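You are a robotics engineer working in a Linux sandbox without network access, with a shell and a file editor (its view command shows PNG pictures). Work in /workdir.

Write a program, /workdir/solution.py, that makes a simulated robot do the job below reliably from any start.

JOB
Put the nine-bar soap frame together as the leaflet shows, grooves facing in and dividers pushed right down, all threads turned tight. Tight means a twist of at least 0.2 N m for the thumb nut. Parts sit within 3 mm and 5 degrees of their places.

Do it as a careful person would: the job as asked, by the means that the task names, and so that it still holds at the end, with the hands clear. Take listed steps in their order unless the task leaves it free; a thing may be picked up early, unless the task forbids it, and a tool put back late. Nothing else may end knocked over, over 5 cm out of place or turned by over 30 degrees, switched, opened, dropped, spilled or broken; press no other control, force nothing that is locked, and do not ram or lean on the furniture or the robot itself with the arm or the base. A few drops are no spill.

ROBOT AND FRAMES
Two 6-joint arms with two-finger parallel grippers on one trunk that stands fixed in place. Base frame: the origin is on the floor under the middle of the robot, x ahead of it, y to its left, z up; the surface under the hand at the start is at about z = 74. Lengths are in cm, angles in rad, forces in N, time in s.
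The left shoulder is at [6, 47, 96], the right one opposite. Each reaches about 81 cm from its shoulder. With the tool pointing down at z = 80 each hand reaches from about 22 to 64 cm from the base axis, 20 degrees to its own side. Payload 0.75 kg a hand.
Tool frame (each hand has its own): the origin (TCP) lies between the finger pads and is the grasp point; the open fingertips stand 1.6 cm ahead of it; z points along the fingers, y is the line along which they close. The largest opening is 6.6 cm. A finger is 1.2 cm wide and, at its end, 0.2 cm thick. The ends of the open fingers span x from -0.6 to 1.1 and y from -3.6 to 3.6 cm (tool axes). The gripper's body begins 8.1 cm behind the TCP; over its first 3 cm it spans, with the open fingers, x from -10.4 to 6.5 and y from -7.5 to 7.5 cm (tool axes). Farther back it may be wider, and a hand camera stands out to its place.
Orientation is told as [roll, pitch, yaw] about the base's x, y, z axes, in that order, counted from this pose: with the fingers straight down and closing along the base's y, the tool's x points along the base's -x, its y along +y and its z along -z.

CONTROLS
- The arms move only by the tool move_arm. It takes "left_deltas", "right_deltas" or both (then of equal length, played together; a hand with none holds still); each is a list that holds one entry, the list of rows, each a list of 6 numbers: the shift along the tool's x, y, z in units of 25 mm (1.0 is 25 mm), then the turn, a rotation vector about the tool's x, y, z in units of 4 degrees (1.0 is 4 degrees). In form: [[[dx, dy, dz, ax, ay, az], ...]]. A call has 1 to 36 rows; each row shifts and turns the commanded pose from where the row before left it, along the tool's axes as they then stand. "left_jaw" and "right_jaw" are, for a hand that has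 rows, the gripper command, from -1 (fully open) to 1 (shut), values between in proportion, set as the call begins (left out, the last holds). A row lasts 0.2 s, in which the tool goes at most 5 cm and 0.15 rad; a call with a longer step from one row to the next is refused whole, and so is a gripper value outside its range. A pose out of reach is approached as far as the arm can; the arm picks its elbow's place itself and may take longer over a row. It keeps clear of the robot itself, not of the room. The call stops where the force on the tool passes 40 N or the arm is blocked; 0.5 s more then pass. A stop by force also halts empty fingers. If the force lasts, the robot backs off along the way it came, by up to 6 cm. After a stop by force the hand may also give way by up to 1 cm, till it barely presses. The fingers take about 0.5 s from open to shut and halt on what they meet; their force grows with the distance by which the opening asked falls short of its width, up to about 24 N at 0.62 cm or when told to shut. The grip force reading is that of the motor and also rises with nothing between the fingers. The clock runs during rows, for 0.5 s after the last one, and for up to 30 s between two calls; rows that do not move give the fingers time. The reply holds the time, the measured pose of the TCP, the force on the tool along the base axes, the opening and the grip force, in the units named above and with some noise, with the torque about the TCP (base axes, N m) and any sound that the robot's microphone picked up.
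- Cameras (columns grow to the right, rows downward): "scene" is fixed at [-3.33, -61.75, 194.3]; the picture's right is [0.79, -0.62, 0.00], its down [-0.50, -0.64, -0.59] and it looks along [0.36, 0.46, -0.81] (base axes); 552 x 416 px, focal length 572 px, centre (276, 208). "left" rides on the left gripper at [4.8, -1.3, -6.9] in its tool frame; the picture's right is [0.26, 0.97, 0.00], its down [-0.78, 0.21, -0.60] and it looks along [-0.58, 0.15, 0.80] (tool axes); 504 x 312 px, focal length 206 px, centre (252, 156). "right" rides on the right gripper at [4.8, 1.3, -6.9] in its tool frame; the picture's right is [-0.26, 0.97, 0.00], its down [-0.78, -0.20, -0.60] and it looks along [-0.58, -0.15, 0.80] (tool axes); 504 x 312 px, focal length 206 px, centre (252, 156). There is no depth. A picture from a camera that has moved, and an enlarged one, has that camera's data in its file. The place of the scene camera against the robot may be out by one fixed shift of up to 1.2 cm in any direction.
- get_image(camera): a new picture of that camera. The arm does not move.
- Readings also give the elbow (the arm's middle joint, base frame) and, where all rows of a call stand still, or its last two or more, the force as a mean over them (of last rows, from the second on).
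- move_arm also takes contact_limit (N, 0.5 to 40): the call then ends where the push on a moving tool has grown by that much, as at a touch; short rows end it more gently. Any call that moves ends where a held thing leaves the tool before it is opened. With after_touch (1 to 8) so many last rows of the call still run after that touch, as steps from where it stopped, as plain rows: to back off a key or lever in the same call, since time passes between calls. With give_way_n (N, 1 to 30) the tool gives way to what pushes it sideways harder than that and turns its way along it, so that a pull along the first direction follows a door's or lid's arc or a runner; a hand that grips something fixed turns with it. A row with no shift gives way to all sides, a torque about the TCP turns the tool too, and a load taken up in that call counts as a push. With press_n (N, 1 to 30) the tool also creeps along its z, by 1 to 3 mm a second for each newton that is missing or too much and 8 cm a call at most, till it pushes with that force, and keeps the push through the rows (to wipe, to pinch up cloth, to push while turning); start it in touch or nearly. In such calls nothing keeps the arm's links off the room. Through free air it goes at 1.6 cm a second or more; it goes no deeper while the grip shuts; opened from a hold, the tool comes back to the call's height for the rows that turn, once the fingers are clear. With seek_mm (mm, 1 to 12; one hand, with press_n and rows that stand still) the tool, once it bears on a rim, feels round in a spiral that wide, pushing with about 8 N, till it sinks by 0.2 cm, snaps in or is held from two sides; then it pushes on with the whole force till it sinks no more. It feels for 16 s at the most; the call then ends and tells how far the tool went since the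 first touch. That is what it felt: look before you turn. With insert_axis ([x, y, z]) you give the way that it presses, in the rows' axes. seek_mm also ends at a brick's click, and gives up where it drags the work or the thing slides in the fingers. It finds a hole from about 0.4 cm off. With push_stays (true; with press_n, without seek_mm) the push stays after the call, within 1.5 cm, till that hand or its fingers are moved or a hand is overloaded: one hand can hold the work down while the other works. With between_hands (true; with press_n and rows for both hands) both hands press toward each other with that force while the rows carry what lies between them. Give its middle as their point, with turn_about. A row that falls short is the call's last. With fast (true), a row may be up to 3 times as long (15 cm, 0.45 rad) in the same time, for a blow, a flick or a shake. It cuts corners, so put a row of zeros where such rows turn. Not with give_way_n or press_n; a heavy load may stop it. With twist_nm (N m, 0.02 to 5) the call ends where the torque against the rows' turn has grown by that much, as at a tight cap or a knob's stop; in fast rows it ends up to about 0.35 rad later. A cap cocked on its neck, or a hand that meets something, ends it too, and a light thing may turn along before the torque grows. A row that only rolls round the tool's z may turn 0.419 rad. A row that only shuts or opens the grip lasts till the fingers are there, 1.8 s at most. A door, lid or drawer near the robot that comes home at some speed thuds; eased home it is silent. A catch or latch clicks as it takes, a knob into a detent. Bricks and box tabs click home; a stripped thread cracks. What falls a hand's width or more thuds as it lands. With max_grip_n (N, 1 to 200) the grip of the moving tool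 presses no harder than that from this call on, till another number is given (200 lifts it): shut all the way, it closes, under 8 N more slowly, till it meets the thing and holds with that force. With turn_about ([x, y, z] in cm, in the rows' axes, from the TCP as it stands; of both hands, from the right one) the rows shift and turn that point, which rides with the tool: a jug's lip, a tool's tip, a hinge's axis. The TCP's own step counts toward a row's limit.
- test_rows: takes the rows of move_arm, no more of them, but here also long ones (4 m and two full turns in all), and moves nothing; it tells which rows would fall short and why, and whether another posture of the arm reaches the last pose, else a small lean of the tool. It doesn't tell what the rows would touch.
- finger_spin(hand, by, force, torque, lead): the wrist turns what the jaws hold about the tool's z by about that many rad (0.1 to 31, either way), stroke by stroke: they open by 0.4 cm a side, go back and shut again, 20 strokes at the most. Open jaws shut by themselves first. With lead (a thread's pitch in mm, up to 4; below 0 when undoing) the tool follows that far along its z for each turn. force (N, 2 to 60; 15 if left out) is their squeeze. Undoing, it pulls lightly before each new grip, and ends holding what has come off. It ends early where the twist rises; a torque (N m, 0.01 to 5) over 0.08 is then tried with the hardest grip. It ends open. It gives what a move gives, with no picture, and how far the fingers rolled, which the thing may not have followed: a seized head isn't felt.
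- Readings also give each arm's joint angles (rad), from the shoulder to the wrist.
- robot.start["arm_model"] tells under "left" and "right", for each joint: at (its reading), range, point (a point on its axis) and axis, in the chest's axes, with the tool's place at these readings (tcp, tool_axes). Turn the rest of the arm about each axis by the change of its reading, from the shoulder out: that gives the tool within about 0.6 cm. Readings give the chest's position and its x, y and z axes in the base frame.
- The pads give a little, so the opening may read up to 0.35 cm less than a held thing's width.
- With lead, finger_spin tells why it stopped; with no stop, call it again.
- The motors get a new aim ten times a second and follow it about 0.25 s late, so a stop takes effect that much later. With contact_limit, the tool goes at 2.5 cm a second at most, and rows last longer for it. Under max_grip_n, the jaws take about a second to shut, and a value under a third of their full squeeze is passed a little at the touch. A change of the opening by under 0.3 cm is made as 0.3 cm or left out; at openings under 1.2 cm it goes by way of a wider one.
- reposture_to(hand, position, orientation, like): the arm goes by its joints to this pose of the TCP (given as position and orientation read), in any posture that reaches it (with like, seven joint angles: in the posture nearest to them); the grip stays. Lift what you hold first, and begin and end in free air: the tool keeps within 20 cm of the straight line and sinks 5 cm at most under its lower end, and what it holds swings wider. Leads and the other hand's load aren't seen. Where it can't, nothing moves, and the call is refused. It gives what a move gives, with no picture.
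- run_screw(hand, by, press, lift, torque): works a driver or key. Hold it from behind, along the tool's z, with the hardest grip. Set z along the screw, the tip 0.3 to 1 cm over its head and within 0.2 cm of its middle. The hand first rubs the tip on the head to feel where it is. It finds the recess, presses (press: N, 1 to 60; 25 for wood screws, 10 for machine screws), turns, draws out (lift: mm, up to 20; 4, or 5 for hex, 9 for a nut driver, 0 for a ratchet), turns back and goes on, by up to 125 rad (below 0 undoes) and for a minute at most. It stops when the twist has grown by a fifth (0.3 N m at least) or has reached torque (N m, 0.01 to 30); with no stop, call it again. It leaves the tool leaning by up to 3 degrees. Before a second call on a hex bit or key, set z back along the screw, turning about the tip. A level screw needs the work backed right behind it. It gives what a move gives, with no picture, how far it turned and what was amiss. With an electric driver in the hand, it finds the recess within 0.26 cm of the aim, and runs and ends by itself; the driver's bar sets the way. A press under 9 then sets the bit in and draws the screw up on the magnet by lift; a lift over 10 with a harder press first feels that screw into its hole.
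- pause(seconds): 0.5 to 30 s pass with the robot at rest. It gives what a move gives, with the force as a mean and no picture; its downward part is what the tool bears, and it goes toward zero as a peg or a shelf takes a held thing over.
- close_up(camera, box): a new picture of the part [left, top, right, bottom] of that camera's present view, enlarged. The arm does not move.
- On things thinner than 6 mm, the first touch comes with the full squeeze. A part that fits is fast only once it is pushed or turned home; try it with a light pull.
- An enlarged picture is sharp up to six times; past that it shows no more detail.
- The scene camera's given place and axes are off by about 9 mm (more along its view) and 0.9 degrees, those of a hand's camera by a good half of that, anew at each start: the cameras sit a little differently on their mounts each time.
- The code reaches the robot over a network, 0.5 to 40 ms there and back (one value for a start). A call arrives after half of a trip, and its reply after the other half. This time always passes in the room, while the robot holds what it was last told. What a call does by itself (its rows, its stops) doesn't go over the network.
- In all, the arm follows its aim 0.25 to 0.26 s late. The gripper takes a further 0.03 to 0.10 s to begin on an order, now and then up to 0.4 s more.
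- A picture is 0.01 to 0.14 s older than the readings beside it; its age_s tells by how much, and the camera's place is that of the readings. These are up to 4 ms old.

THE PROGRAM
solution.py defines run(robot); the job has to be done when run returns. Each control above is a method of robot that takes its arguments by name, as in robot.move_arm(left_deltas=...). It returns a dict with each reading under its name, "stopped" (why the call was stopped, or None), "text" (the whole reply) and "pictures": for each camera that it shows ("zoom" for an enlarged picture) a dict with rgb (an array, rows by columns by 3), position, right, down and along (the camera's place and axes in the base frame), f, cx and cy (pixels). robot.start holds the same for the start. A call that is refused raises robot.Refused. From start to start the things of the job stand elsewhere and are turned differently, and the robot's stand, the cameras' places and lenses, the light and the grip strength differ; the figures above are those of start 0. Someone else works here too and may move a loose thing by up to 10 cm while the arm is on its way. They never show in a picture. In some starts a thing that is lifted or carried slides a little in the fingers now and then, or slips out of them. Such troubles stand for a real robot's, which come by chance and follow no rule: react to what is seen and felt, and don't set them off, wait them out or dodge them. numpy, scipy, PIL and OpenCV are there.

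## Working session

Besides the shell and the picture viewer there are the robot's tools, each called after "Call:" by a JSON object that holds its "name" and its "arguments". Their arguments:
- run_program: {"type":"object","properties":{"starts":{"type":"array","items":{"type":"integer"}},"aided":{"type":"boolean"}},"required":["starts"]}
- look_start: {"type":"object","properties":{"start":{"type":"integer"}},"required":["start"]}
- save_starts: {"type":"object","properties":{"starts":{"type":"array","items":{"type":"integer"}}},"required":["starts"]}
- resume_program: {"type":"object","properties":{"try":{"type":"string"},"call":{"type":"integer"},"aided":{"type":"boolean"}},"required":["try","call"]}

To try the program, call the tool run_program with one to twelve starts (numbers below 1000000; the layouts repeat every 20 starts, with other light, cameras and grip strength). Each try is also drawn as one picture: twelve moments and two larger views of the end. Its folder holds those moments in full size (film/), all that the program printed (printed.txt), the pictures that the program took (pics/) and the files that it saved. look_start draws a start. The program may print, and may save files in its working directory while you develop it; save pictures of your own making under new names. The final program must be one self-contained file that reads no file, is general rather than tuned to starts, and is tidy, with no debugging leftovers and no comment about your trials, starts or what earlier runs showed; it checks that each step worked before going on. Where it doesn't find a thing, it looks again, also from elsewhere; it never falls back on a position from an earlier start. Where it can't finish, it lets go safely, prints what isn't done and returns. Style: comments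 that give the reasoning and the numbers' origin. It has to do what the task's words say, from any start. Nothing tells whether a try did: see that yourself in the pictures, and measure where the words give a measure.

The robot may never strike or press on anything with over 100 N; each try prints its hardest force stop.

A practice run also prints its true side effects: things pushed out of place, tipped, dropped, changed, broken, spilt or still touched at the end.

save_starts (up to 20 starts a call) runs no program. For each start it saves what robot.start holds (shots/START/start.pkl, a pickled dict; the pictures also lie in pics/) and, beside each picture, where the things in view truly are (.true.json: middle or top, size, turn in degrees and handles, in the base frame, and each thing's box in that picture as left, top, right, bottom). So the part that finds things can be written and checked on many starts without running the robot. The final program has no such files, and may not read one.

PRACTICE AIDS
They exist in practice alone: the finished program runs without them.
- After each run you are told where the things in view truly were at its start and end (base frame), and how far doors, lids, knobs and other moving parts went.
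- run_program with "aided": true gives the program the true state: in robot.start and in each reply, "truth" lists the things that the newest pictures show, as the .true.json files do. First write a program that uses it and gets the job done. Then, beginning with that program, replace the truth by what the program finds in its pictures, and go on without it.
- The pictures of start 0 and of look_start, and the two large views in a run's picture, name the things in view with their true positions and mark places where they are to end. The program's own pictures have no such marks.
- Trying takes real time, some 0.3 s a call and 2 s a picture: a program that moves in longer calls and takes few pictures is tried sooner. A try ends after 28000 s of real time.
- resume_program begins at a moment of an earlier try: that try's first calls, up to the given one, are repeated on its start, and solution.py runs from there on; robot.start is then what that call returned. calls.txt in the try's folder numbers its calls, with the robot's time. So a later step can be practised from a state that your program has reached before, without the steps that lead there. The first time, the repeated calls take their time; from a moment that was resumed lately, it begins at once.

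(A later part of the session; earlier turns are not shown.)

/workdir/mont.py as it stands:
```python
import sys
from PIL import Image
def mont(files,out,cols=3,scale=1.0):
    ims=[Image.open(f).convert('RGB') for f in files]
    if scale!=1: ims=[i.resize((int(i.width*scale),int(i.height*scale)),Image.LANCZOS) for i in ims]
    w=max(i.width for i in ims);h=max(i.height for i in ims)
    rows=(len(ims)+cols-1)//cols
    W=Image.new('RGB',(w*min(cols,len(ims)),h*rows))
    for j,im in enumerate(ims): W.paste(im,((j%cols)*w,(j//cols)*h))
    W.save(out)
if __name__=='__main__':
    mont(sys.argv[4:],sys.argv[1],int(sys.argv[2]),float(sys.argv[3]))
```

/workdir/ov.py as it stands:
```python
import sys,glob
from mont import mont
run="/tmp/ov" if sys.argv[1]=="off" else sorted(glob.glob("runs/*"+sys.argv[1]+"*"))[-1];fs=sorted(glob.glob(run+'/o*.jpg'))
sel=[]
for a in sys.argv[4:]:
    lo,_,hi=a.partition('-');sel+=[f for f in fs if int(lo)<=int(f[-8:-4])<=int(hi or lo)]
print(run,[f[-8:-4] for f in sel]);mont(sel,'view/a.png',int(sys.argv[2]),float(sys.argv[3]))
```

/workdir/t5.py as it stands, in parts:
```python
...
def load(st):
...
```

```bash
cd /workdir && cat src/e_cell.py src/d_arm.py
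```

```text
# ---------------------------------------------------------------------------------------------
# The robot at its table: moving and looking
# ---------------------------------------------------------------------------------------------

PARKED = np.array([-0.25, -0.25, 1.85, 0.0, 1.54, 0.0])    # hand down, 30 cm out and 25 cm over the table
CLEARANCES = (2.2, 1.2)     # wanted and least: on its way the hand strays from its path by up to a centimetre


class Trouble(Exception):
    """A step didn't work out. The text says what was seen or felt; the parts, if any, have to be found anew."""

    def __init__(self, text, *parts):
        super().__init__(text)
        self.parts = list(parts)


class Lost(Trouble):
    def __init__(self, part):
        super().__init__(f'a {part.kind} is not where it was', part)


def sight(azimuth, dip):
    return np.array([np.cos(azimuth) * np.cos(dip), np.sin(azimuth) * np.cos(dip), -np.sin(dip)])


def eased(count):
    """Shares of a way that start and end slowly, so that nothing swings."""
    return (1 - np.cos(np.linspace(0, np.pi, count + 1)[1:])) / 2


class Cell:
    def __init__(self, robot):
        self.robot, self.belief = robot, Belief()
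        self.arms = [Arm(name, robot.start, self.belief) for name in ('left', 'right')]
        self.scene_camera = Body('camera', camera_pose(robot.start['pictures']['scene']))
        self.calibration = {self.scene_camera: doubt((0.8, 0.8, 1.2), 0.8)} | self.arms[0].calibration | self.arms[1].calibration
        self.distrust(1.0)
        self.cameras = {arm.camera: arm.name for arm in self.arms} | {self.scene_camera: 'scene'}
        self.lenses = {camera: View(robot.start['pictures'][name], camera) for camera, name in self.cameras.items()}
        self.things, self.backdrop = [], []
        # Furniture may stand on either side of the robot's platform, so the arms stay out of there.
        self.keep_off = [Body('room', flat(20.0, 0, TABLE_Z))]
        self.trunk = [Body('platform')] + [arm.turret for arm in self.arms]

    def distrust(self, share):
        """Adds this share of the first doubt about the arms' readings and the cameras' places."""
        for body, doubts in self.calibration.items():
            self.belief.loosen(body, share * doubts)

    def other(self, arm):
        return self.arms[arm is self.arms[0]]

    @property
    def scene(self):
        return self.things + self.arms[0].bodies + self.arms[1].bodies + self.trunk + self.backdrop

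    @property
    def obstacles(self):
        return [body for body in self.scene if body not in self.backdrop] + self.keep_off

    def call(self, control, **arguments):
        try:
            reply = getattr(self.robot, control)(**arguments)
        except self.robot.Refused as refusal:
            raise Trouble(f'the robot refused a call: {refusal}') from refusal
        if 'left_joint angles' in reply:
            for arm in self.arms:
                arm.take(reply)
        return reply

    def play(self, aims, widths=(), rest=1, fast=False):
        """Runs one or both arms through their aims. Gives the reason if the robot stopped on the way."""
        rows = {arm: arm.rows_to(own, fast) for arm, own in aims.items()}
        count = max(map(len, rows.values())) + rest
        for arm, own in rows.items():
            own += [([0.0] * 6, own[-1][1] if own else arm.aim)] * (count - len(own))
        for first in range(0, count, 36):
            arguments = {arm.name + '_deltas': [[row for row, _ in own[first:first + 36]]] for arm, own in rows.items()}
            for arm, width in dict(widths).items():
                arguments[arm.name + '_jaw'] = float(np.clip(1 - 2 * width / WIDEST, -1, 1))
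            reply = self.call('move_arm', **arguments, fast=fast)
            # A row that falls short ends the call too, though it isn't told as a stop.
            stopped = reply['stopped'] or 'out of reach' in reply['text'] and 'a pose was out of reach'
            for arm, own in rows.items():
                arm.aim = arm.q if stopped else own[first:first + 36][-1][1]
            if stopped:
                return stopped
        return None

    def follow(self, paths, widths=(), fast=False):
        """Leads arms along paths of joint angles through free air."""
        stopped = self.play({arm: arm.aims_along(path) for arm, path in paths.items()}, widths, 0, fast)
        if stopped:
            raise Trouble(f'the arm was stopped: {stopped}')
        for arm in paths:
            # The robot's own aim can't be read. Where the arm comes to rest tells what it must be.
            arm.aim = arm.aim + 0.6 * (arm.q - arm.aim)

    def line(self, arm, T, pace=1.5, widths=()):
        """Moves the hand straight to a pose, by pace cm a row."""
        self.follow({arm: arm.path_to(T, pace)}, widths)

    def settle(self, arm, T, within=0.1):
        """Corrects till the hand is at a pose, to so many cm sideways; height and turn matter less."""
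        for _ in range(6):
            miss = step_between(shifted(np.eye(4), arm.hand.at), pose(T[:3, 3], T[:3, :3] @ arm.hand.T[:3, :3].T))
            # Friction seldom leaves over a centimetre; where much more is missing, correcting might only push on something.
            if norm(miss[:2]) < within and abs(miss[2]) < 2.2 * within and norm(miss[3:]) < 0.1 * within or norm(miss[:3]) > 1.6:
                break
            self.follow({arm: [arm.joints_for(T)]})
        if norm(miss[:2]) > 0.5 or abs(miss[2]) > 1.0:
            raise Trouble(f'the {arm.name} hand stays {norm(miss[:3]):.1f} cm short of {np.round(T[:3, 3])}')

    def jaws(self, arm, width):
        self.play({arm: []}, {arm: width}, rest=4)

    def route(self, arm, T, height):
        """Joint angles along a way up to a height, across and down to a pose; None if the arm can't follow it.

        The hand turns about the vertical, so that a held thing stays level, the way round that its wrist allows.
        """
        start = arm.hand.T
        change = Rotation.from_matrix(T[:3, :3] @ start[:3, :3].T).as_quat()
        short = wrap(2 * np.arctan2(change[2], change[3]))
        tilt = turn_of(turn(-Z * short) @ T[:3, :3] @ start[:3, :3].T)
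        a, d = start[:3, 3], T[:3, 3]
        b, c = (np.r_[p[:2], max(p[2], height)] for p in (a, d))
        for yaw in (short, short - np.copysign(2 * np.pi, short)):
            legs = np.array([norm(b - a) / 2.0, max(norm(c - b) / 3.0, np.hypot(yaw, norm(tilt)) / 0.09), norm(d - c) / 2.0])
            knots = np.r_[0, np.cumsum(legs + 1e-6)]
            path = []
            for along in eased(int(knots[-1]) + 2) * knots[-1]:
                share = np.interp(along, knots, (0, 0, 1, 1))
                place = [np.interp(along, knots, column) for column in np.array([a, b, c, d]).T]
                axes = turn(Z * yaw * share) @ turn(tilt * share) @ start[:3, :3]
                path.append(arm.joints_for(arm.within_reach(pose(place, axes))))
            smooth = np.abs(np.diff([arm.q] + path, axis=0)).max() < 0.6
            if smooth and min(map(arm.margin, path)) > min(arm.margin(arm.q), 0) - 0.03:
                return path
        return None

    def is_clear(self, arm, path, ends, clearance):
        """Whether the arm and its load keep a clearance all along a path, or less only above its tight ends.

        Each test tells how far nothing can be hit, and the next one is made there.
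        """
        path = np.array([arm.q] + path)
        poses = [arm.pose_at(q) for q in path]
        shifts = np.diff([T[:3, 3] for T in poses], axis=0)
        # Nothing that the hand carries lies more than 15 cm from the TCP.
        swings = 15.0 * np.array([norm(step_between(A, B)[3:]) for A, B in zip(poses, poses[1:])])
        way, across = (np.r_[0, np.cumsum(norm(shifts * axes, axis=1) + swings + 1e-6)] for axes in (1, (1, 1, 0)))
        along = 0.5
        while along < way[-1]:
            done = np.interp(along, way, across)
            needed = min(clearance, *(np.minimum(ends, 0.8) - 0.25 + 0.4 * np.array([done, across[-1] - done])))
            spare = arm.gap_at(np.array([np.interp(along, way, joint) for joint in path.T]), self.obstacles) - needed
            if spare < 0:
                return False
            along += spare + 0.6
        return True

    def clear_way(self, arm, T, clearances=CLEARANCES):
        """The lowest way to a pose that keeps the arm and its load clear; None if there is none."""
        ends = arm.gap_at(arm.q, self.obstacles), arm.gap_at(arm.joints_for(T), self.obstacles)
        lowest = min(arm.hand.at[2], T[2, 3])
        heights = [lowest] + [h for h in TABLE_Z + np.array([12, 15, 18, 21, 25, 31]) if h > lowest]
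        for clearance, height in itertools.product(clearances, heights) if ends[1] > 0 else ():
            path = self.route(arm, T, height)
            if path and self.is_clear(arm, path, ends, clearance):
                return path
        return None

    def travel(self, arm, T, widths=()):
        """Takes the hand to a pose. The other arm makes room if it has to; failing that, both draw back first."""
        other = self.other(arm)
        path = self.clear_way(arm, T, CLEARANCES[:1])
        if not path or not other.held and min(arm.gap_at(q, other.bodies, table=False) for q in path[::-3]) < 3.0:
            if not other.held:
                self.park(other)
            path = self.clear_way(arm, T)
        for parked in (arm, other):
            if not path and self.park(parked):
                path = self.clear_way(arm, T)
        if not path:
            raise Trouble(f'the {arm.name} arm has no clear way to {np.round(T[:3, 3])}')
        self.follow({arm: path}, widths)

    def park(self, arm):
        """Draws an arm back and up on its own side, with the wrist in the middle of its range. Gives whether it moved."""
        q = PARKED * (arm.side, 1, 1, 1, 1, 1)
        T = shifted(arm.hand.T, arm.pose_at(q)[:3, 3] - arm.hand.at) if arm.held else arm.pose_at(q)
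        if norm(step_between(arm.hand.T, T) * (1, 1, 1, 10, 10, 10)) < 3.0:
            return False
        path = self.clear_way(arm, T)
        # Where the wrist can't follow a straight way, the hand backs out a little and goes on by the joints.
        for out in () if path else (12.0 * Z, -8.0 * arm.hand.T[:3, 2], 8.0 * arm.side * Y, 0 * Z):
            way = arm.path_to(arm.within_reach(shifted(arm.hand.T, out)), 2.0)
            way += list(way[-1] + np.outer(eased(int(np.abs(q - way[-1]).max() / 0.07) + 2), q - way[-1]))
            if not path and self.is_clear(arm, way, (arm.gap_at(arm.q, self.obstacles), 5.0), CLEARANCES[1]):
                path = way
        if path:
            self.follow({arm: path})
        return bool(path)

    def picture(self, camera, points=None):
        """A picture, enlarged to the points if any are given; None where they are out of view."""
        name = self.cameras[camera]
        if points is None:
            picture = self.call('get_image', camera=name)['pictures'][name]
        else:
            lens = self.lenses[camera]
            in_camera = apply(inverse(camera.T), points)
            pixels = lens.pixels(in_camera[in_camera[:, 2] > 2.0])
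            if not lens.inside(pixels).any():
                return None
            pixels = pixels[lens.inside(pixels, -20)]
            low, high = np.maximum(pixels.min(0) - 5, 0), np.minimum(pixels.max(0) + 5, lens.size)
            half = lens.size * np.clip(np.max((high - low) / lens.size), 1 / 6, 1) / 2
            middle = np.clip((low + high) / 2, half, lens.size - half)
            picture = self.call('close_up', camera=name, box=np.r_[middle - half, middle + half].tolist())['pictures']['zoom']
        for arm in self.arms:
            if arm.camera is camera:
                arm.take_picture(picture)
        return View(picture, camera, self.stance())

    def stance(self):
        return [(arm, arm.q, arm.width) for arm in self.arms]

    def with_load(self, body, but=()):
        """A body and the things that sit in it."""
        return [body] + [thing for thing in self.things if thing.parent is body and thing not in but]

    def fit(self, views, subjects=()):
        """Fits everything to some pictures. Gives the support of each subject that is in view.

        What doesn't fit is left out of the update, so that it can't drag the rest along.
        """
        bodies = self.things + [finger for arm in self.arms for finger in arm.fingers if any(
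            view.camera is arm.camera and view.stance[self.arms.index(arm)][2] > 6.4 for view in views)]
        before = self.belief.saved()
        marked = self.belief.update(views, bodies, self.scene)
        groups = {body: self.with_load(body, subjects) for body in bodies}
        supports = {body: support(marked, group) for body, group in groups.items()}
        misfits = [body for body, own in supports.items() if own.count and own.share < FITTING]
        if any(body in subjects or supports[body].count > 30 for body in misfits):
            self.belief.restore(before)
            strays = [thing for body in misfits for thing in groups[body]]
            self.belief.update(views, [body for body in bodies if body not in strays], self.scene)
        return {body: supports[body] for body in subjects if supports[body].count >= 12}

    def vantage(self, arm, target, distance, sights, keep_off=()):
        """The handiest pose that has the target between the open fingertips, seen along one of the sights."""
        eye = arm.camera.local[:3, 3]
        line = unit(np.array([0.6, 0, 1.6]) - eye)
        poses = []
        for rank, sight in enumerate(sights):
            nearest = Rotation.align_vectors([sight], [line])[0].as_matrix()
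            for roll in np.arange(0, 360, 20) * DEG:
                axes = turn(sight * roll) @ nearest
                T = pose(target - distance * sight - axes @ eye, axes)
                q = arm.joints_for(T)
                if arm.margin(q) > 0.05:
                    poses.append((0.15 * rank + 2 * (1 + axes[2, 2]) + 0.1 * np.abs(q - arm.q).max(), q, T))
        for _, q, T in sorted(poses, key=lambda entry: entry[0])[:40]:
            if arm.gap_at(q, self.obstacles + list(keep_off), WIDEST) > 2.5:
                return T
        return None


# ---------------------------------------------------------------------------------------------
# The arms: where a hand truly is, and how to bring it to a pose against the joints' friction
# ---------------------------------------------------------------------------------------------

JOINTS = [0, 1, 3, 4, 5, 6]                 # the third reading is a dummy
JOINT_AXES = np.array([Z, Y, Y, Z, Y, Z])   # with the arm stretched straight up
WIDEST = 6.6
DOWN = np.diag([-1.0, 1.0, -1.0])           # the tool's axes where the orientation reads zero
# How far each joint trails its aim while it moves, as read against commanded poses.
SLACK = np.array([2.5, 19.0, 6.0, 2.5, 3.5, 3.5]) * 1e-3
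STILL = 0.25 * SLACK      # a joint that is to move less than this gets only a part of its lead
# With the elbow straighter than this, the friction holds the hand a centimetre off in height.
LEAST_ELBOW = 0.62
# Leaning back no farther than this, the elbow stays over the robot's own platform, clear of the furniture round it.
MOST_BACKWARD = 0.38
# The readings are off by degrees, mostly in the wrist; beyond fixed offsets little is left.
JOINT_DOUBT = np.array([1.2, 1.2, 1.5, 2.5, 2.5, 2.5]) * DEG
HAND_DOUBT = doubt(0.05, 0.15)


def camera_pose(picture):
    axes = np.array([picture['right'], picture['down'], picture['along']]).T
    return pose(picture['position'], Rotation.from_matrix(axes).as_matrix())


class Linkage(Body):
    """The six joints from shoulder to TCP. What is unknown about them is an offset of each reading."""

    def __init__(self, model, parent):
        super().__init__('linkage', parent=parent)
        shoulder, elbow, wrist = (np.array(model['point'][k]) for k in (1, 3, 5))
        self.upper, self.fore, self.tip = norm(elbow - shoulder), norm(wrist - elbow), norm(model['tcp'] - wrist)
        self.bend = model['at'][3] - np.arccos((elbow - shoulder) @ (wrist - elbow) / self.upper / self.fore)
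        elbow = self.upper * np.array([np.sin(self.bend), 0, np.cos(self.bend)])
        self.links = np.array([0 * Z, 0 * Z, elbow, self.fore * Z, 0 * Z, 0 * Z])
        # One arm is the other's mirror image: its rolling joints count the other way.
        self.signs = np.where(JOINT_AXES[:, 2] > 0, np.sign(model['axis'][0][2]), 1.0)
        self.limits = np.sort(np.array(model['range'])[JOINTS] * self.signs[:, None], axis=1)
        self.read, self.offsets = np.zeros(6), np.zeros(6)

    def frames(self, q):
        frames = [np.eye(4)]
        for link, axis, angle in zip(self.links, JOINT_AXES, q):
            frames.append(frames[-1] @ pose(link, turn(axis * angle)))
        return frames[1:] + [frames[-1] @ pose(self.tip * Z)]

    def forward(self, q):
        return self.frames(q)[-1]

    def backward(self, T):
        """Joint angles for a pose, elbow up and wrist bent down; beyond reach, the elbow comes out straight."""
        wrist = T[:3, 3] - self.tip * T[:3, 2]
        elbow = np.arccos(np.clip((wrist @ wrist - self.upper ** 2 - self.fore ** 2) / (2 * self.upper * self.fore), -1, 1))
        swing = np.arctan2(wrist[1], wrist[0])
        lean = (np.arctan2(norm(wrist[:2]), wrist[2])
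                - np.arctan2(self.fore * np.sin(elbow), self.upper + self.fore * np.cos(elbow)))
        R = turn(-Y * (lean + elbow)) @ turn(-Z * swing) @ T[:3, :3]
        return np.array([swing, lean - self.bend, elbow + self.bend, np.arctan2(R[1, 2], R[0, 2]),
                         np.arccos(np.clip(R[2, 2], -1, 1)), np.arctan2(R[2, 1], -R[2, 0])])

    def state(self):
        return self.offsets

    def restate(self, state, step):
        self.offsets = state + step
        self.local = self.forward(self.read + self.offsets)

    def twists(self):
        *frames, T = self.frames(self.read + self.offsets)
        axes = np.array([F[:3, :3] @ axis for F, axis in zip(frames, JOINT_AXES)])
        shifts = np.cross(axes, T[:3, 3] - np.array([F[:3, 3] for F in frames]))
        return np.c_[shifts @ T[:3, :3], axes @ T[:3, :3]].T


class Arm:
    def __init__(self, name, start, belief):
        self.name, self.belief = name, belief
        model = start['arm_model'][name]
        chest = pose(start['chest position'], np.array(start['chest axes']).T)
        self.shoulder = chest @ pose(model['point'][1])
        self.mount = Body('mount', self.shoulder)
        self.side = np.sign(self.mount.at[1])
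        self.linkage = Linkage(model, self.mount)
        self.tool = Body('tool', parent=self.linkage)
        self.hand = Body('hand', parent=self.tool)
        self.fingers = [Body(kind, parent=self.hand) for kind in ('finger+', 'finger-')]
        self.links = [Body('link', parent=self.mount) for _ in range(2)]
        self.bodies = [self.hand] + self.fingers + self.links
        self.turret = Body('turret', self.shoulder)
        belief.reset(self.hand, HAND_DOUBT)
        self.take(start)
        self.aim = self.q
        self.camera_as_read = inverse(self.hand.T) @ camera_pose(start['pictures'][name])
        self.camera = Body('camera', self.camera_as_read, self.hand)
        self.calibration = {self.mount: doubt(0.2, 0.2), self.linkage: JOINT_DOUBT,
                            self.tool: doubt(0.15, 0.6), self.camera: doubt(0.35, 0.5)}
        self.held, self.grip, self.hold = None, None, 0.0     # what it holds, how, and at what opening
        self.goal, self.failures = None, []                   # the hand pose now worked at, and those that went wrong

    @property
    def q(self):
        return self.linkage.read

    def read_pose(self, reply):
        """The TCP as read, from the shoulder. Orientation and joint angles are each noisy, so both are used."""
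        axes = Rotation.from_euler('xyz', reply[self.name + '_orientation']).as_matrix() @ DOWN
        T = inverse(self.shoulder) @ pose(reply[self.name + '_position'], axes)
        by_joints = self.linkage.forward(np.array(reply[self.name + '_joint angles'])[JOINTS] * self.linkage.signs)
        return T @ pose(rotation=turn(0.4 * step_between(T, by_joints)[3:]))

    def take(self, reply):
        self.width, self.torque = reply[self.name + '_grip_width'], np.array(reply[self.name + '_ft_torque'])
        self.move_to(self.read_pose(reply))

    def take_picture(self, picture):
        """A picture's camera pose is free of noise, which makes it the better reading."""
        self.move_to(inverse(self.shoulder) @ camera_pose(picture) @ inverse(self.camera_as_read))

    def move_to(self, T):
        """The part of the hand's error that no offset explains fades as the arm travels."""
        q = self.linkage.backward(T)
        kept = np.exp(-norm(q - self.q) / 0.8)
        self.belief.loosen(self.hand, HAND_DOUBT * np.sqrt(1 - kept ** 2), kept)
        self.hand.local = step_pose(kept * step_between(np.eye(4), self.hand.local))
        self.stand(q, self.width)

    def stand(self, q, width):
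        """Sets the models of hand, links and fingers to these readings."""
        self.linkage.read, self.width = q, width
        self.linkage.restate(self.linkage.offsets, 0.0)
        frames = self.linkage.frames(q + self.linkage.offsets)
        self.links[0].local, self.links[1].local = frames[1] @ pose(rotation=turn(Y * self.linkage.bend)), frames[2]
        for finger, side in zip(self.fingers, (1, -1)):
            finger.local = pose(side * width / 2 * Y)

    def pose_at(self, q):
        return self.mount.T @ self.linkage.forward(q + self.linkage.offsets) @ self.tool.local @ self.hand.local

    def joints_for(self, T):
        """The readings at which the hand truly has this pose."""
        flange = inverse(self.mount.T) @ T @ inverse(self.tool.local @ self.hand.local)
        return self.linkage.backward(flange) - self.linkage.offsets

    def margin(self, q):
        """How far (rad) the nearest limit is; the wrist has to stay bent so that it doesn't flip."""
        low, high = self.linkage.limits.T
        return min(np.min(q - low) - 0.05, np.min(high - q) - 0.05, q[1] + MOST_BACKWARD, q[2] - LEAST_ELBOW,
                   q[4] - 0.2, 2.0 - abs(q[3]))

    def within_reach(self, T):
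        """The pose, drawn level toward the shoulder if the arm would be too straight there."""
        links = self.linkage
        longest = abs(links.upper + links.fore * np.exp(1j * (LEAST_ELBOW + 0.03 + links.offsets[2] - links.bend)))
        wrist = T[:3, 3] - links.tip * T[:3, 2] - self.mount.at
        beyond = norm(wrist[:2]) - np.sqrt(max(longest ** 2 - wrist[2] ** 2, 1.0))
        return shifted(T, -max(beyond, 0) * unit(wrist * (1, 1, 0)))

    def gap_at(self, q, obstacles, width=None, table=True, loaded=True):
        """The least distance from the arm, and from what it holds, to obstacles if it stood at q."""
        with posed([(self, q, self.width if width is None else width)]):
            movers = [self.hand] + self.fingers + ([self.held] if self.held and loaded else [])
            obstacles = [body for body in obstacles if body not in movers + self.links]
            least = gap(self.links, [body for body in obstacles if body is not self.turret], table)
            return gap(movers, obstacles, table, least)

    def kept_in_range(self, path, last):
        """A path of joint angles that goes on from the last ones without a jump by a full turn, and stops at the limits."""
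        low, high = self.linkage.limits.T
        return [last := np.clip(last + wrap(q - last), low + 0.03, high - 0.03) for q in path]

    def path_to(self, T, pace):
        start = self.hand.T
        shift, turning = T[:3, 3] - start[:3, 3], step_between(start, T)[3:]
        count = int(max(norm(shift) / pace, norm(turning) / 0.07)) + 1
        return self.kept_in_range([self.joints_for(pose(start[:3, 3] + share * shift, start[:3, :3] @ turn(share * turning)))
                                   for share in eased(count)], self.q)

    def aims_along(self, path):
        """Aims that lead each moving joint by its slack.

        The first only takes the slack up. The last gives it back, as a joint left under tension creeps on.
        """
        aims, at = [], self.q
        lead = np.zeros(6)
        for q in path:
            way = np.clip((q - at) / STILL, -1, 1)
            lead = lead + way * SLACK - np.abs(way) * lead
            aims += [q + lead] if aims else [at + lead, q + lead]
            at = q
        return aims + [aims[-1], at]

    def rows_to(self, aims, fast):
        """The rows of move_arm, each with the aim that it ends at; steps over a row's limits are split."""
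        rows, last, aims = [], self.aim, self.kept_in_range(aims, self.aim)
        while aims:
            step = step_between(self.linkage.forward(last), self.linkage.forward(aims[0]))
            if norm(step[:3]) > 4.5 or norm(step[3:]) > (0.4 if fast else 0.135):
                aims.insert(0, (last + aims[0]) / 2)
            else:
                last = aims.pop(0)
                rows.append(((step / np.repeat((2.5, 4 * DEG), 3)).tolist(), last))
        return rows
```

```bash
cd /workdir && cat > /tmp/p.py <<'E'
import pickle,numpy as np
np.set_printoptions(precision=2,suppress=True,linewidth=200)
f=open('runs/037_start224/replies.pkl','rb')
R=[]
try:
    while 1: R.append(pickle.load(f))
except EOFError: pass
print(len(R))
for n,c,a,r in R:
    if (589<=n<=596 or 604<=n<=609 or 617<=n<=622 or 671<=n<=675 or 684<=n<=688 or 697<=n<=701 or 730<=n<=734) and 'left_position' in r:
        print(n,c,len(a.get('left_deltas',[[]])[0]),r['left_position'],r['left_orientation'],'F',r['left_wrist_force'],'T',r['left_ft_torque'],'w',r['left_grip_width'],'el',r['left_elbow'],np.array(r['left_joint angles']),(r['stopped'] or '')[:30])
E
python3 - < /tmp/p.py; sed -n 1,40p runs/037_start224/log.txt | cut -c1-200; python3 ov.py 037_start224 2 1.2 588-590 668-670
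```

```text
788
589 move_arm 6 [29.45, 34.5, 78.46] [-0.051, -0.011, -1.646] F [1.1, -0.5, -1.6] T [-0.09, -0.07, 0.03] w 6.6 el [16.7, 41.61, 124.1] [ 0.47  0.21  0.    2.4   0.05  0.58 -1.22] 
591 move_arm 4 [29.43, 34.65, 78.28] [-0.045, -0.011, -1.625] F [0.7, -0.3, -2.8] T [-0.07, -0.13, 0.03] w 3.41 el [16.79, 41.61, 124.11] [ 0.46  0.21  0.    2.4   0.05  0.57 -1.2 ] 
592 move_arm 7 [29.42, 34.64, 75.63] [-0.044, -0.01, -1.632] F [-6.9, 0.1, 14.1] T [0.14, -0.16, 0.08] w 3.25 el [19.08, 40.39, 122.8] [ 0.47  0.3   0.    2.4   0.06  0.47 -1.22] 
593 move_arm 4 [29.49, 34.62, 75.6] [-0.04, -0.005, -1.627] F [-13.8, 3.5, 27.4] T [0.15, -0.53, -0.07] w 3.16 el [19.08, 40.39, 122.8] [ 0.47  0.3   0.    2.4   0.04  0.47 -1.2 ] 
594 move_arm 4 [29.42, 34.62, 75.62] [-0.044, -0.007, -1.625] F [-4.9, 0.0, 11.2] T [-0.01, -0.37, 0.0] w 3.29 el [19.08, 40.39, 122.8] [ 0.47  0.3   0.    2.4   0.05  0.47 -1.2 ] stopped in row 4 (left hand): 
595 pause 0 [29.49, 34.61, 75.64] [-0.04, -0.007, -1.626] F [-1.3, -0.1, 0.9] T [0.03, 0.04, 0.03] w 3.01 el [19.08, 40.39, 122.8] [ 0.47  0.3   0.    2.4   0.05  0.47 -1.2 ] 
596 move_arm 4 [29.5, 34.61, 75.63] [-0.04, -0.007, -1.626] F [0.4, -0.3, 1.2] T [0.04, 0.13, 0.04] w 4.19 el [19.08, 40.39, 122.8] [ 0.47  0.3   0.    2.4   0.05  0.47 -1.2 ] 
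605 move_arm 4 [28.92, 35.91, 78.16] [0.045, -0.002, 1.51] F [-0.7, 0.3, -1.5] T [-0.11, -0.12, 0.01] w 3.41 el [16.51, 42.01, 124.3] [0.44 0.2  0.   2.44 0.03 0.55 1.92] 
606 move_arm 6 [29.05, 35.97, 75.6] [0.037, -0.002, 1.51] F [-4.3, 3.3, 18.4] T [-0.08, -0.16, 0.01] w 3.22 el [18.91, 41.01, 123.08] [0.44 0.29 0.   2.44 0.03 0.45 1.92] 
607 move_arm 4 [29.21, 35.98, 75.61] [0.031, 0.009, 1.51] F [-3.8, 4.0, 27.6] T [0.13, 0.6, -0.1] w 3.5 el [18.89, 41.09, 123.09] [0.43 0.29 0.   2.44 0.05 0.44 1.9 ] 
608 move_arm 4 [29.13, 35.96, 75.61] [0.033, 0.002, 1.509] F [-2.2, -1.6, 3.6] T [-0.07, -0.03, 0.01] w 3.41 el [18.89, 40.99, 123.09] [0.43 0.29 0.   2.44 0.03 0.44 1.91] stopped in row 4 (left hand): 
609 pause 0 [29.14, 35.95, 75.62] [0.033, 0.002, 1.511] F [-2.4, -0.3, 0.6] T [-0.02, -0.12, 0.03] w 3.41 el [18.89, 40.99, 123.09] [0.43 0.29 0.   2.44 0.03 0.44 1.91] 
618 move_arm 4 [38.07, 31.52, 79.72] [0.053, 0.002, 1.581] F [2.7, -0.6, -0.9] T [0.0, 0.07, -0.01] w 3.41 el [20.81, 40.09, 121.9] [0.44 0.37 0.   2.04 0.04 0.79 1.99] 
619 move_arm 6 [38.07, 31.47, 76.91] [0.051, 0.0, 1.59] F [3.0, -1.6, -0.7] T [0.06, 0.16, 0.02] w 3.41 el [22.5, 39.29, 120.6] [0.44 0.44 0.   2.04 0.04 0.7  2.  ] 
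620 move_arm 4 [38.03, 31.49, 76.88] [0.051, 0.0, 1.585] F [0.8, -0.6, -0.2] T [0.0, 0.04, 0.03] w 3.41 el [22.5, 39.29, 120.6] [0.44 0.44 0.   2.05 0.04 0.7  2.  ] 
621 move_arm 4 [38.02, 31.49, 76.88] [0.05, 0.0, 1.593] F [0.5, -0.4, 1.1] T [-0.06, -0.07, 0.01] w 1.89 el [22.4, 39.29, 120.59] [0.44 0.44 0.   2.05 0.04 0.7  2.  ] 
622 move_arm 7 [37.77, 31.54, 80.4] [0.054, 0.0, 1.593] F [-0.3, 0.3, -1.5] T [0.0, 0.02, 0.05] w 1.89 el [20.3, 40.29, 122.2] [0.44 0.35 0.   2.04 0.04 0.8  2.  ] 
671 move_arm 4 [29.04, 31.76, 78.23] [-0.037, 0.288, -1.635] F [-0.3, 1.4, -1.3] T [-0.03, -0.02, -0.02] w 3.38 el [17.33, 36.92, 122.62] [ 0.73  0.32  0.    2.25 -0.28  0.8  -0.68] 
672 move_arm 6 [29.07, 31.88, 75.73] [-0.033, 0.298, -1.621] F [-8.2, 5.6, 19.1] T [-0.1, -0.33, -0.03] w 3.25 el [18.9, 35.5, 121.21] [ 0.73  0.41  0.    2.24 -0.31  0.73 -0.63] 
673 move_arm 4 [29.12, 31.88, 75.72] [-0.029, 0.297, -1.62] F [-9.5, 5.9, 27.5] T [0.13, -0.37, 0.08] w 3.16 el [18.9, 35.5, 121.21] [ 0.73  0.41  0.    2.24 -0.32  0.73 -0.62] 
674 move_arm 4 [29.06, 31.89, 75.73] [-0.03, 0.293, -1.62] F [-3.6, -0.6, 9.4] T [-0.13, -0.19, -0.1] w 3.25 el [18.79, 35.51, 121.31] [ 0.73  0.4   0.    2.25 -0.31  0.73 -0.62] stopped in row 4 (left hand): 
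675 pause 0 [29.17, 31.88, 75.73] [-0.026, 0.295, -1.618] F [-1.6, 1.2, 1.3] T [-0.01, 0.04, 0.02] w 2.98 el [18.79, 35.51, 121.31] [ 0.73  0.4   0.    2.25 -0.32  0.73 -0.62] 
685 move_arm 4 [29.51, 38.5, 78.33] [0.04, 0.305, 1.513] F [0.0, -0.2, -1.3] T [-0.01, -0.04, 0.0] w 3.38 el [17.48, 45.78, 124.29] [0.1  0.19 0.   2.49 0.6  0.57 1.08] 
686 move_arm 6 [29.5, 38.51, 75.78] [0.036, 0.316, 1.51] F [-7.7, 9.3, 27.3] T [0.07, 0.3, -0.14] w 3.32 el [20.4, 45.59, 123.01] [0.09 0.3  0.   2.5  0.73 0.49 0.93] 
687 move_arm 4 [29.54, 38.48, 75.8] [0.033, 0.32, 1.508] F [-1.5, -2.2, 2.2] T [0.07, -0.01, 0.08] w 3.47 el [20.39, 45.7, 123.0] [0.09 0.3  0.   2.5  0.74 0.49 0.92] stopped in row 3 (left hand): 
688 pause 0 [29.52, 38.48, 75.81] [0.035, 0.32, 1.508] F [0.2, -0.8, 1.2] T [0.02, -0.03, 0.07] w 3.41 el [20.39, 45.7, 123.0] [0.09 0.3  0.   2.5  0.73 0.49 0.92] 
698 move_arm 4 [29.98, 37.45, 78.62] [-0.042, -0.312, -1.621] F [-1.2, 0.0, -2.1] T [0.06, -0.14, 0.07] w 3.38 el [17.51, 45.39, 124.31] [ 0.14  0.19  0.    2.47  0.6   0.58 -2.02] 
699 move_arm 6 [30.15, 37.52, 75.99] [-0.033, -0.318, -1.621] F [-1.2, 5.1, 13.7] T [0.15, 0.48, -0.12] w 3.47 el [20.41, 45.12, 122.91] [ 0.13  0.3   0.    2.47  0.73  0.49 -2.16] 
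700 move_arm 4 [30.09, 37.52, 76.01] [-0.028, -0.323, -1.622] F [-0.7, -1.4, 5.0] T [0.12, -0.03, 0.02] w 3.38 el [20.31, 45.2, 123.01] [ 0.13  0.3   0.    2.48  0.74  0.49 -2.19] stopped in row 4 (left hand): 
701 pause 0 [30.11, 37.52, 76.02] [-0.03, -0.321, -1.619] F [-2.2, -1.3, 0.6] T [0.08, -0.09, 0.08] w 3.41 el [20.31, 45.2, 123.01] [ 0.13  0.3   0.    2.48  0.74  0.49 -2.18] 
730 move_arm 4 [30.28, 33.37, 78.58] [-0.279, -0.152, -1.6] F [4.0, -1.8, -1.7] T [0.02, 0.15, -0.02] w 3.5 el [20.29, 41.81, 122.49] [ 0.35  0.33  0.    2.23  0.31  0.83 -1.51] 
731 move_arm 6 [29.79, 33.4, 76.3] [-0.272, -0.154, -1.599] F [-3.8, 3.4, 17.8] T [0.16, -0.41, 0.06] w 3.35 el [21.71, 41.2, 121.6] [ 0.35  0.38  0.    2.26  0.34  0.74 -1.54] 
732 move_arm 4 [29.84, 33.4, 76.28] [-0.269, -0.154, -1.599] F [-4.2, 3.9, 27.6] T [0.28, -0.21, 0.1] w 3.25 el [21.71, 41.2, 121.6] [ 0.35  0.38  0.    2.26  0.34  0.74 -1.54] 
733 move_arm 4 [29.78, 33.39, 76.3] [-0.27, -0.154, -1.599] F [-3.9, 0.8, 9.5] T [0.1, -0.29, 0.06] w 3.35 el [21.71, 41.2, 121.6] [ 0.35  0.38  0.    2.26  0.34  0.74 -1.54] stopped in row 4 (left hand): 
734 pause 0 [29.82, 33.39, 76.3] [-0.269, -0.154, -1.599] F [0.7, 0.0, 0.8] T [-0.01, 0.13, -0.04] w 3.04 el [21.71, 41.2, 121.6] [ 0.35  0.38  0.    2.26  0.34  0.74 -1.54] 
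[20 173s] found []
[20 175s] checkpoint t 28.0
[20 177s] base goal [35.75  1.75 74.  ] [0. 0. 0.] [nut]
[23 194s] judged {base: array([  0.89,   0.87, 211.  ]), nut: array([ 0.  ,  0.09, 41.  ])}
[26 201s] judged {base: array([  0.9,   0.8, 192. ]), nut: array([  0.  ,   0.01, 371.  ])}
[26 201s] TROUBLE a nut is not where it was
[40 224s] relocated nut []
[40 226s] base goal [35.75  1.74 74.  ] [0. 0. 0.] [nut]
[42 234s] judged {base: array([  0.93,   0.88, 216.  ]), nut: array([ 0.98,  0.9 , 48.  ])}
[44 236s] judged {base: array([  0.97,   0.91, 187.  ]), nut: array([ 0.93,  0.88, 49.  ])}
[48 239s] shut nut 2.6 [-0.08 -0.07 -0.27] [-0.   -0.13 -0.02]
[50 244s] stand by right 0.21 True
[54 248s] wider nut [  0.22   0.28 129.  ] [  0.96   0.92 126.  ]
[54 248s] judged {base: array([  0.79,   0.77, 158.  ]), nut: array([  0.96,   0.92, 126.  ])}
[62 255s] judged {base: array([  0.89,   0.85, 137.  ]), nut: array([  0.91,   0.89, 275.  ])}
[62 255s] put down nut [26.85 17.76 74.83] TRUE [26.7, 18.1, 74.8] y29.0 t0
[62 255s] checkpoint t 135.3
[62 255s] base goal [35.75  1.78 74.  ] [0. 0. 0.] []
[65 265s] judged {base: array([  0.82,   0.72, 127.  ])}
[67 268s] judged {base: array([  0.87,   0.84, 287.  ])}
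[72 271s] shut base 1.43 [ 0.   -0.13 -0.05] [0.18 0.07 0.19]
[73 272s] shut base 3.04 [0.02 0.05 0.05] [-0.1  -0.05 -0.03]
[73 272s] pull [-10.93  -1.    -0.04] [1.43, 3.04]
[74 275s] pull [-0.86  0.03 -0.  ] [1.43, 3.04]
[75 276s] pull [0.02 0.14 0.01] [1.43, 3.04]
[82 281s] judged {base: array([   0.87,    0.85, 1000.  ])}
[82 281s] base at [35.56  1.69 74.  ] -0.4035277428195617
[82 281s] checkpoint t 175.6
[82 281s] base goal False []
[82 282s] plan side left 0.1 True [-0.35  0.    4.25] [180.   0.   0.]
[86 288s] judged {base: array([  0.85,   0.76, 120.  ]), side: array([  0.8 ,   0.62, 110.  ])}
[86 288s] grooves 0.0 0
[88 289s] judged {base: array([  0.82,   0.75, 113.  ]), side: array([  0.79,   0.66, 150.  ])}
[88 289s] grooves 0.0 0
[93 292s] shut side 1.02 [ 0.   -0.03  0.02] [-0.16  0.1  -0.12]
[95 297s] stand by right 0.71 True
[99 308s] wider side [  0.4    0.32 480.  ] [  0.68   0.66 430.  ]
[99 308s] judged {base: array([  0.95,   0.93, 364.  ]), side: array([  0.68,   0.66, 430.  ])}
[99 308s] over side [-0.2  -0.54  7.68 -0.2  -0.37  7.66]
[103 314s] judged {base: array([  0.98,   0.96, 289.  ]), side: array([  0.78,   0.79, 435.  ])}
runs/037_start224 ['0588', '0590', '0668', '0670']
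```

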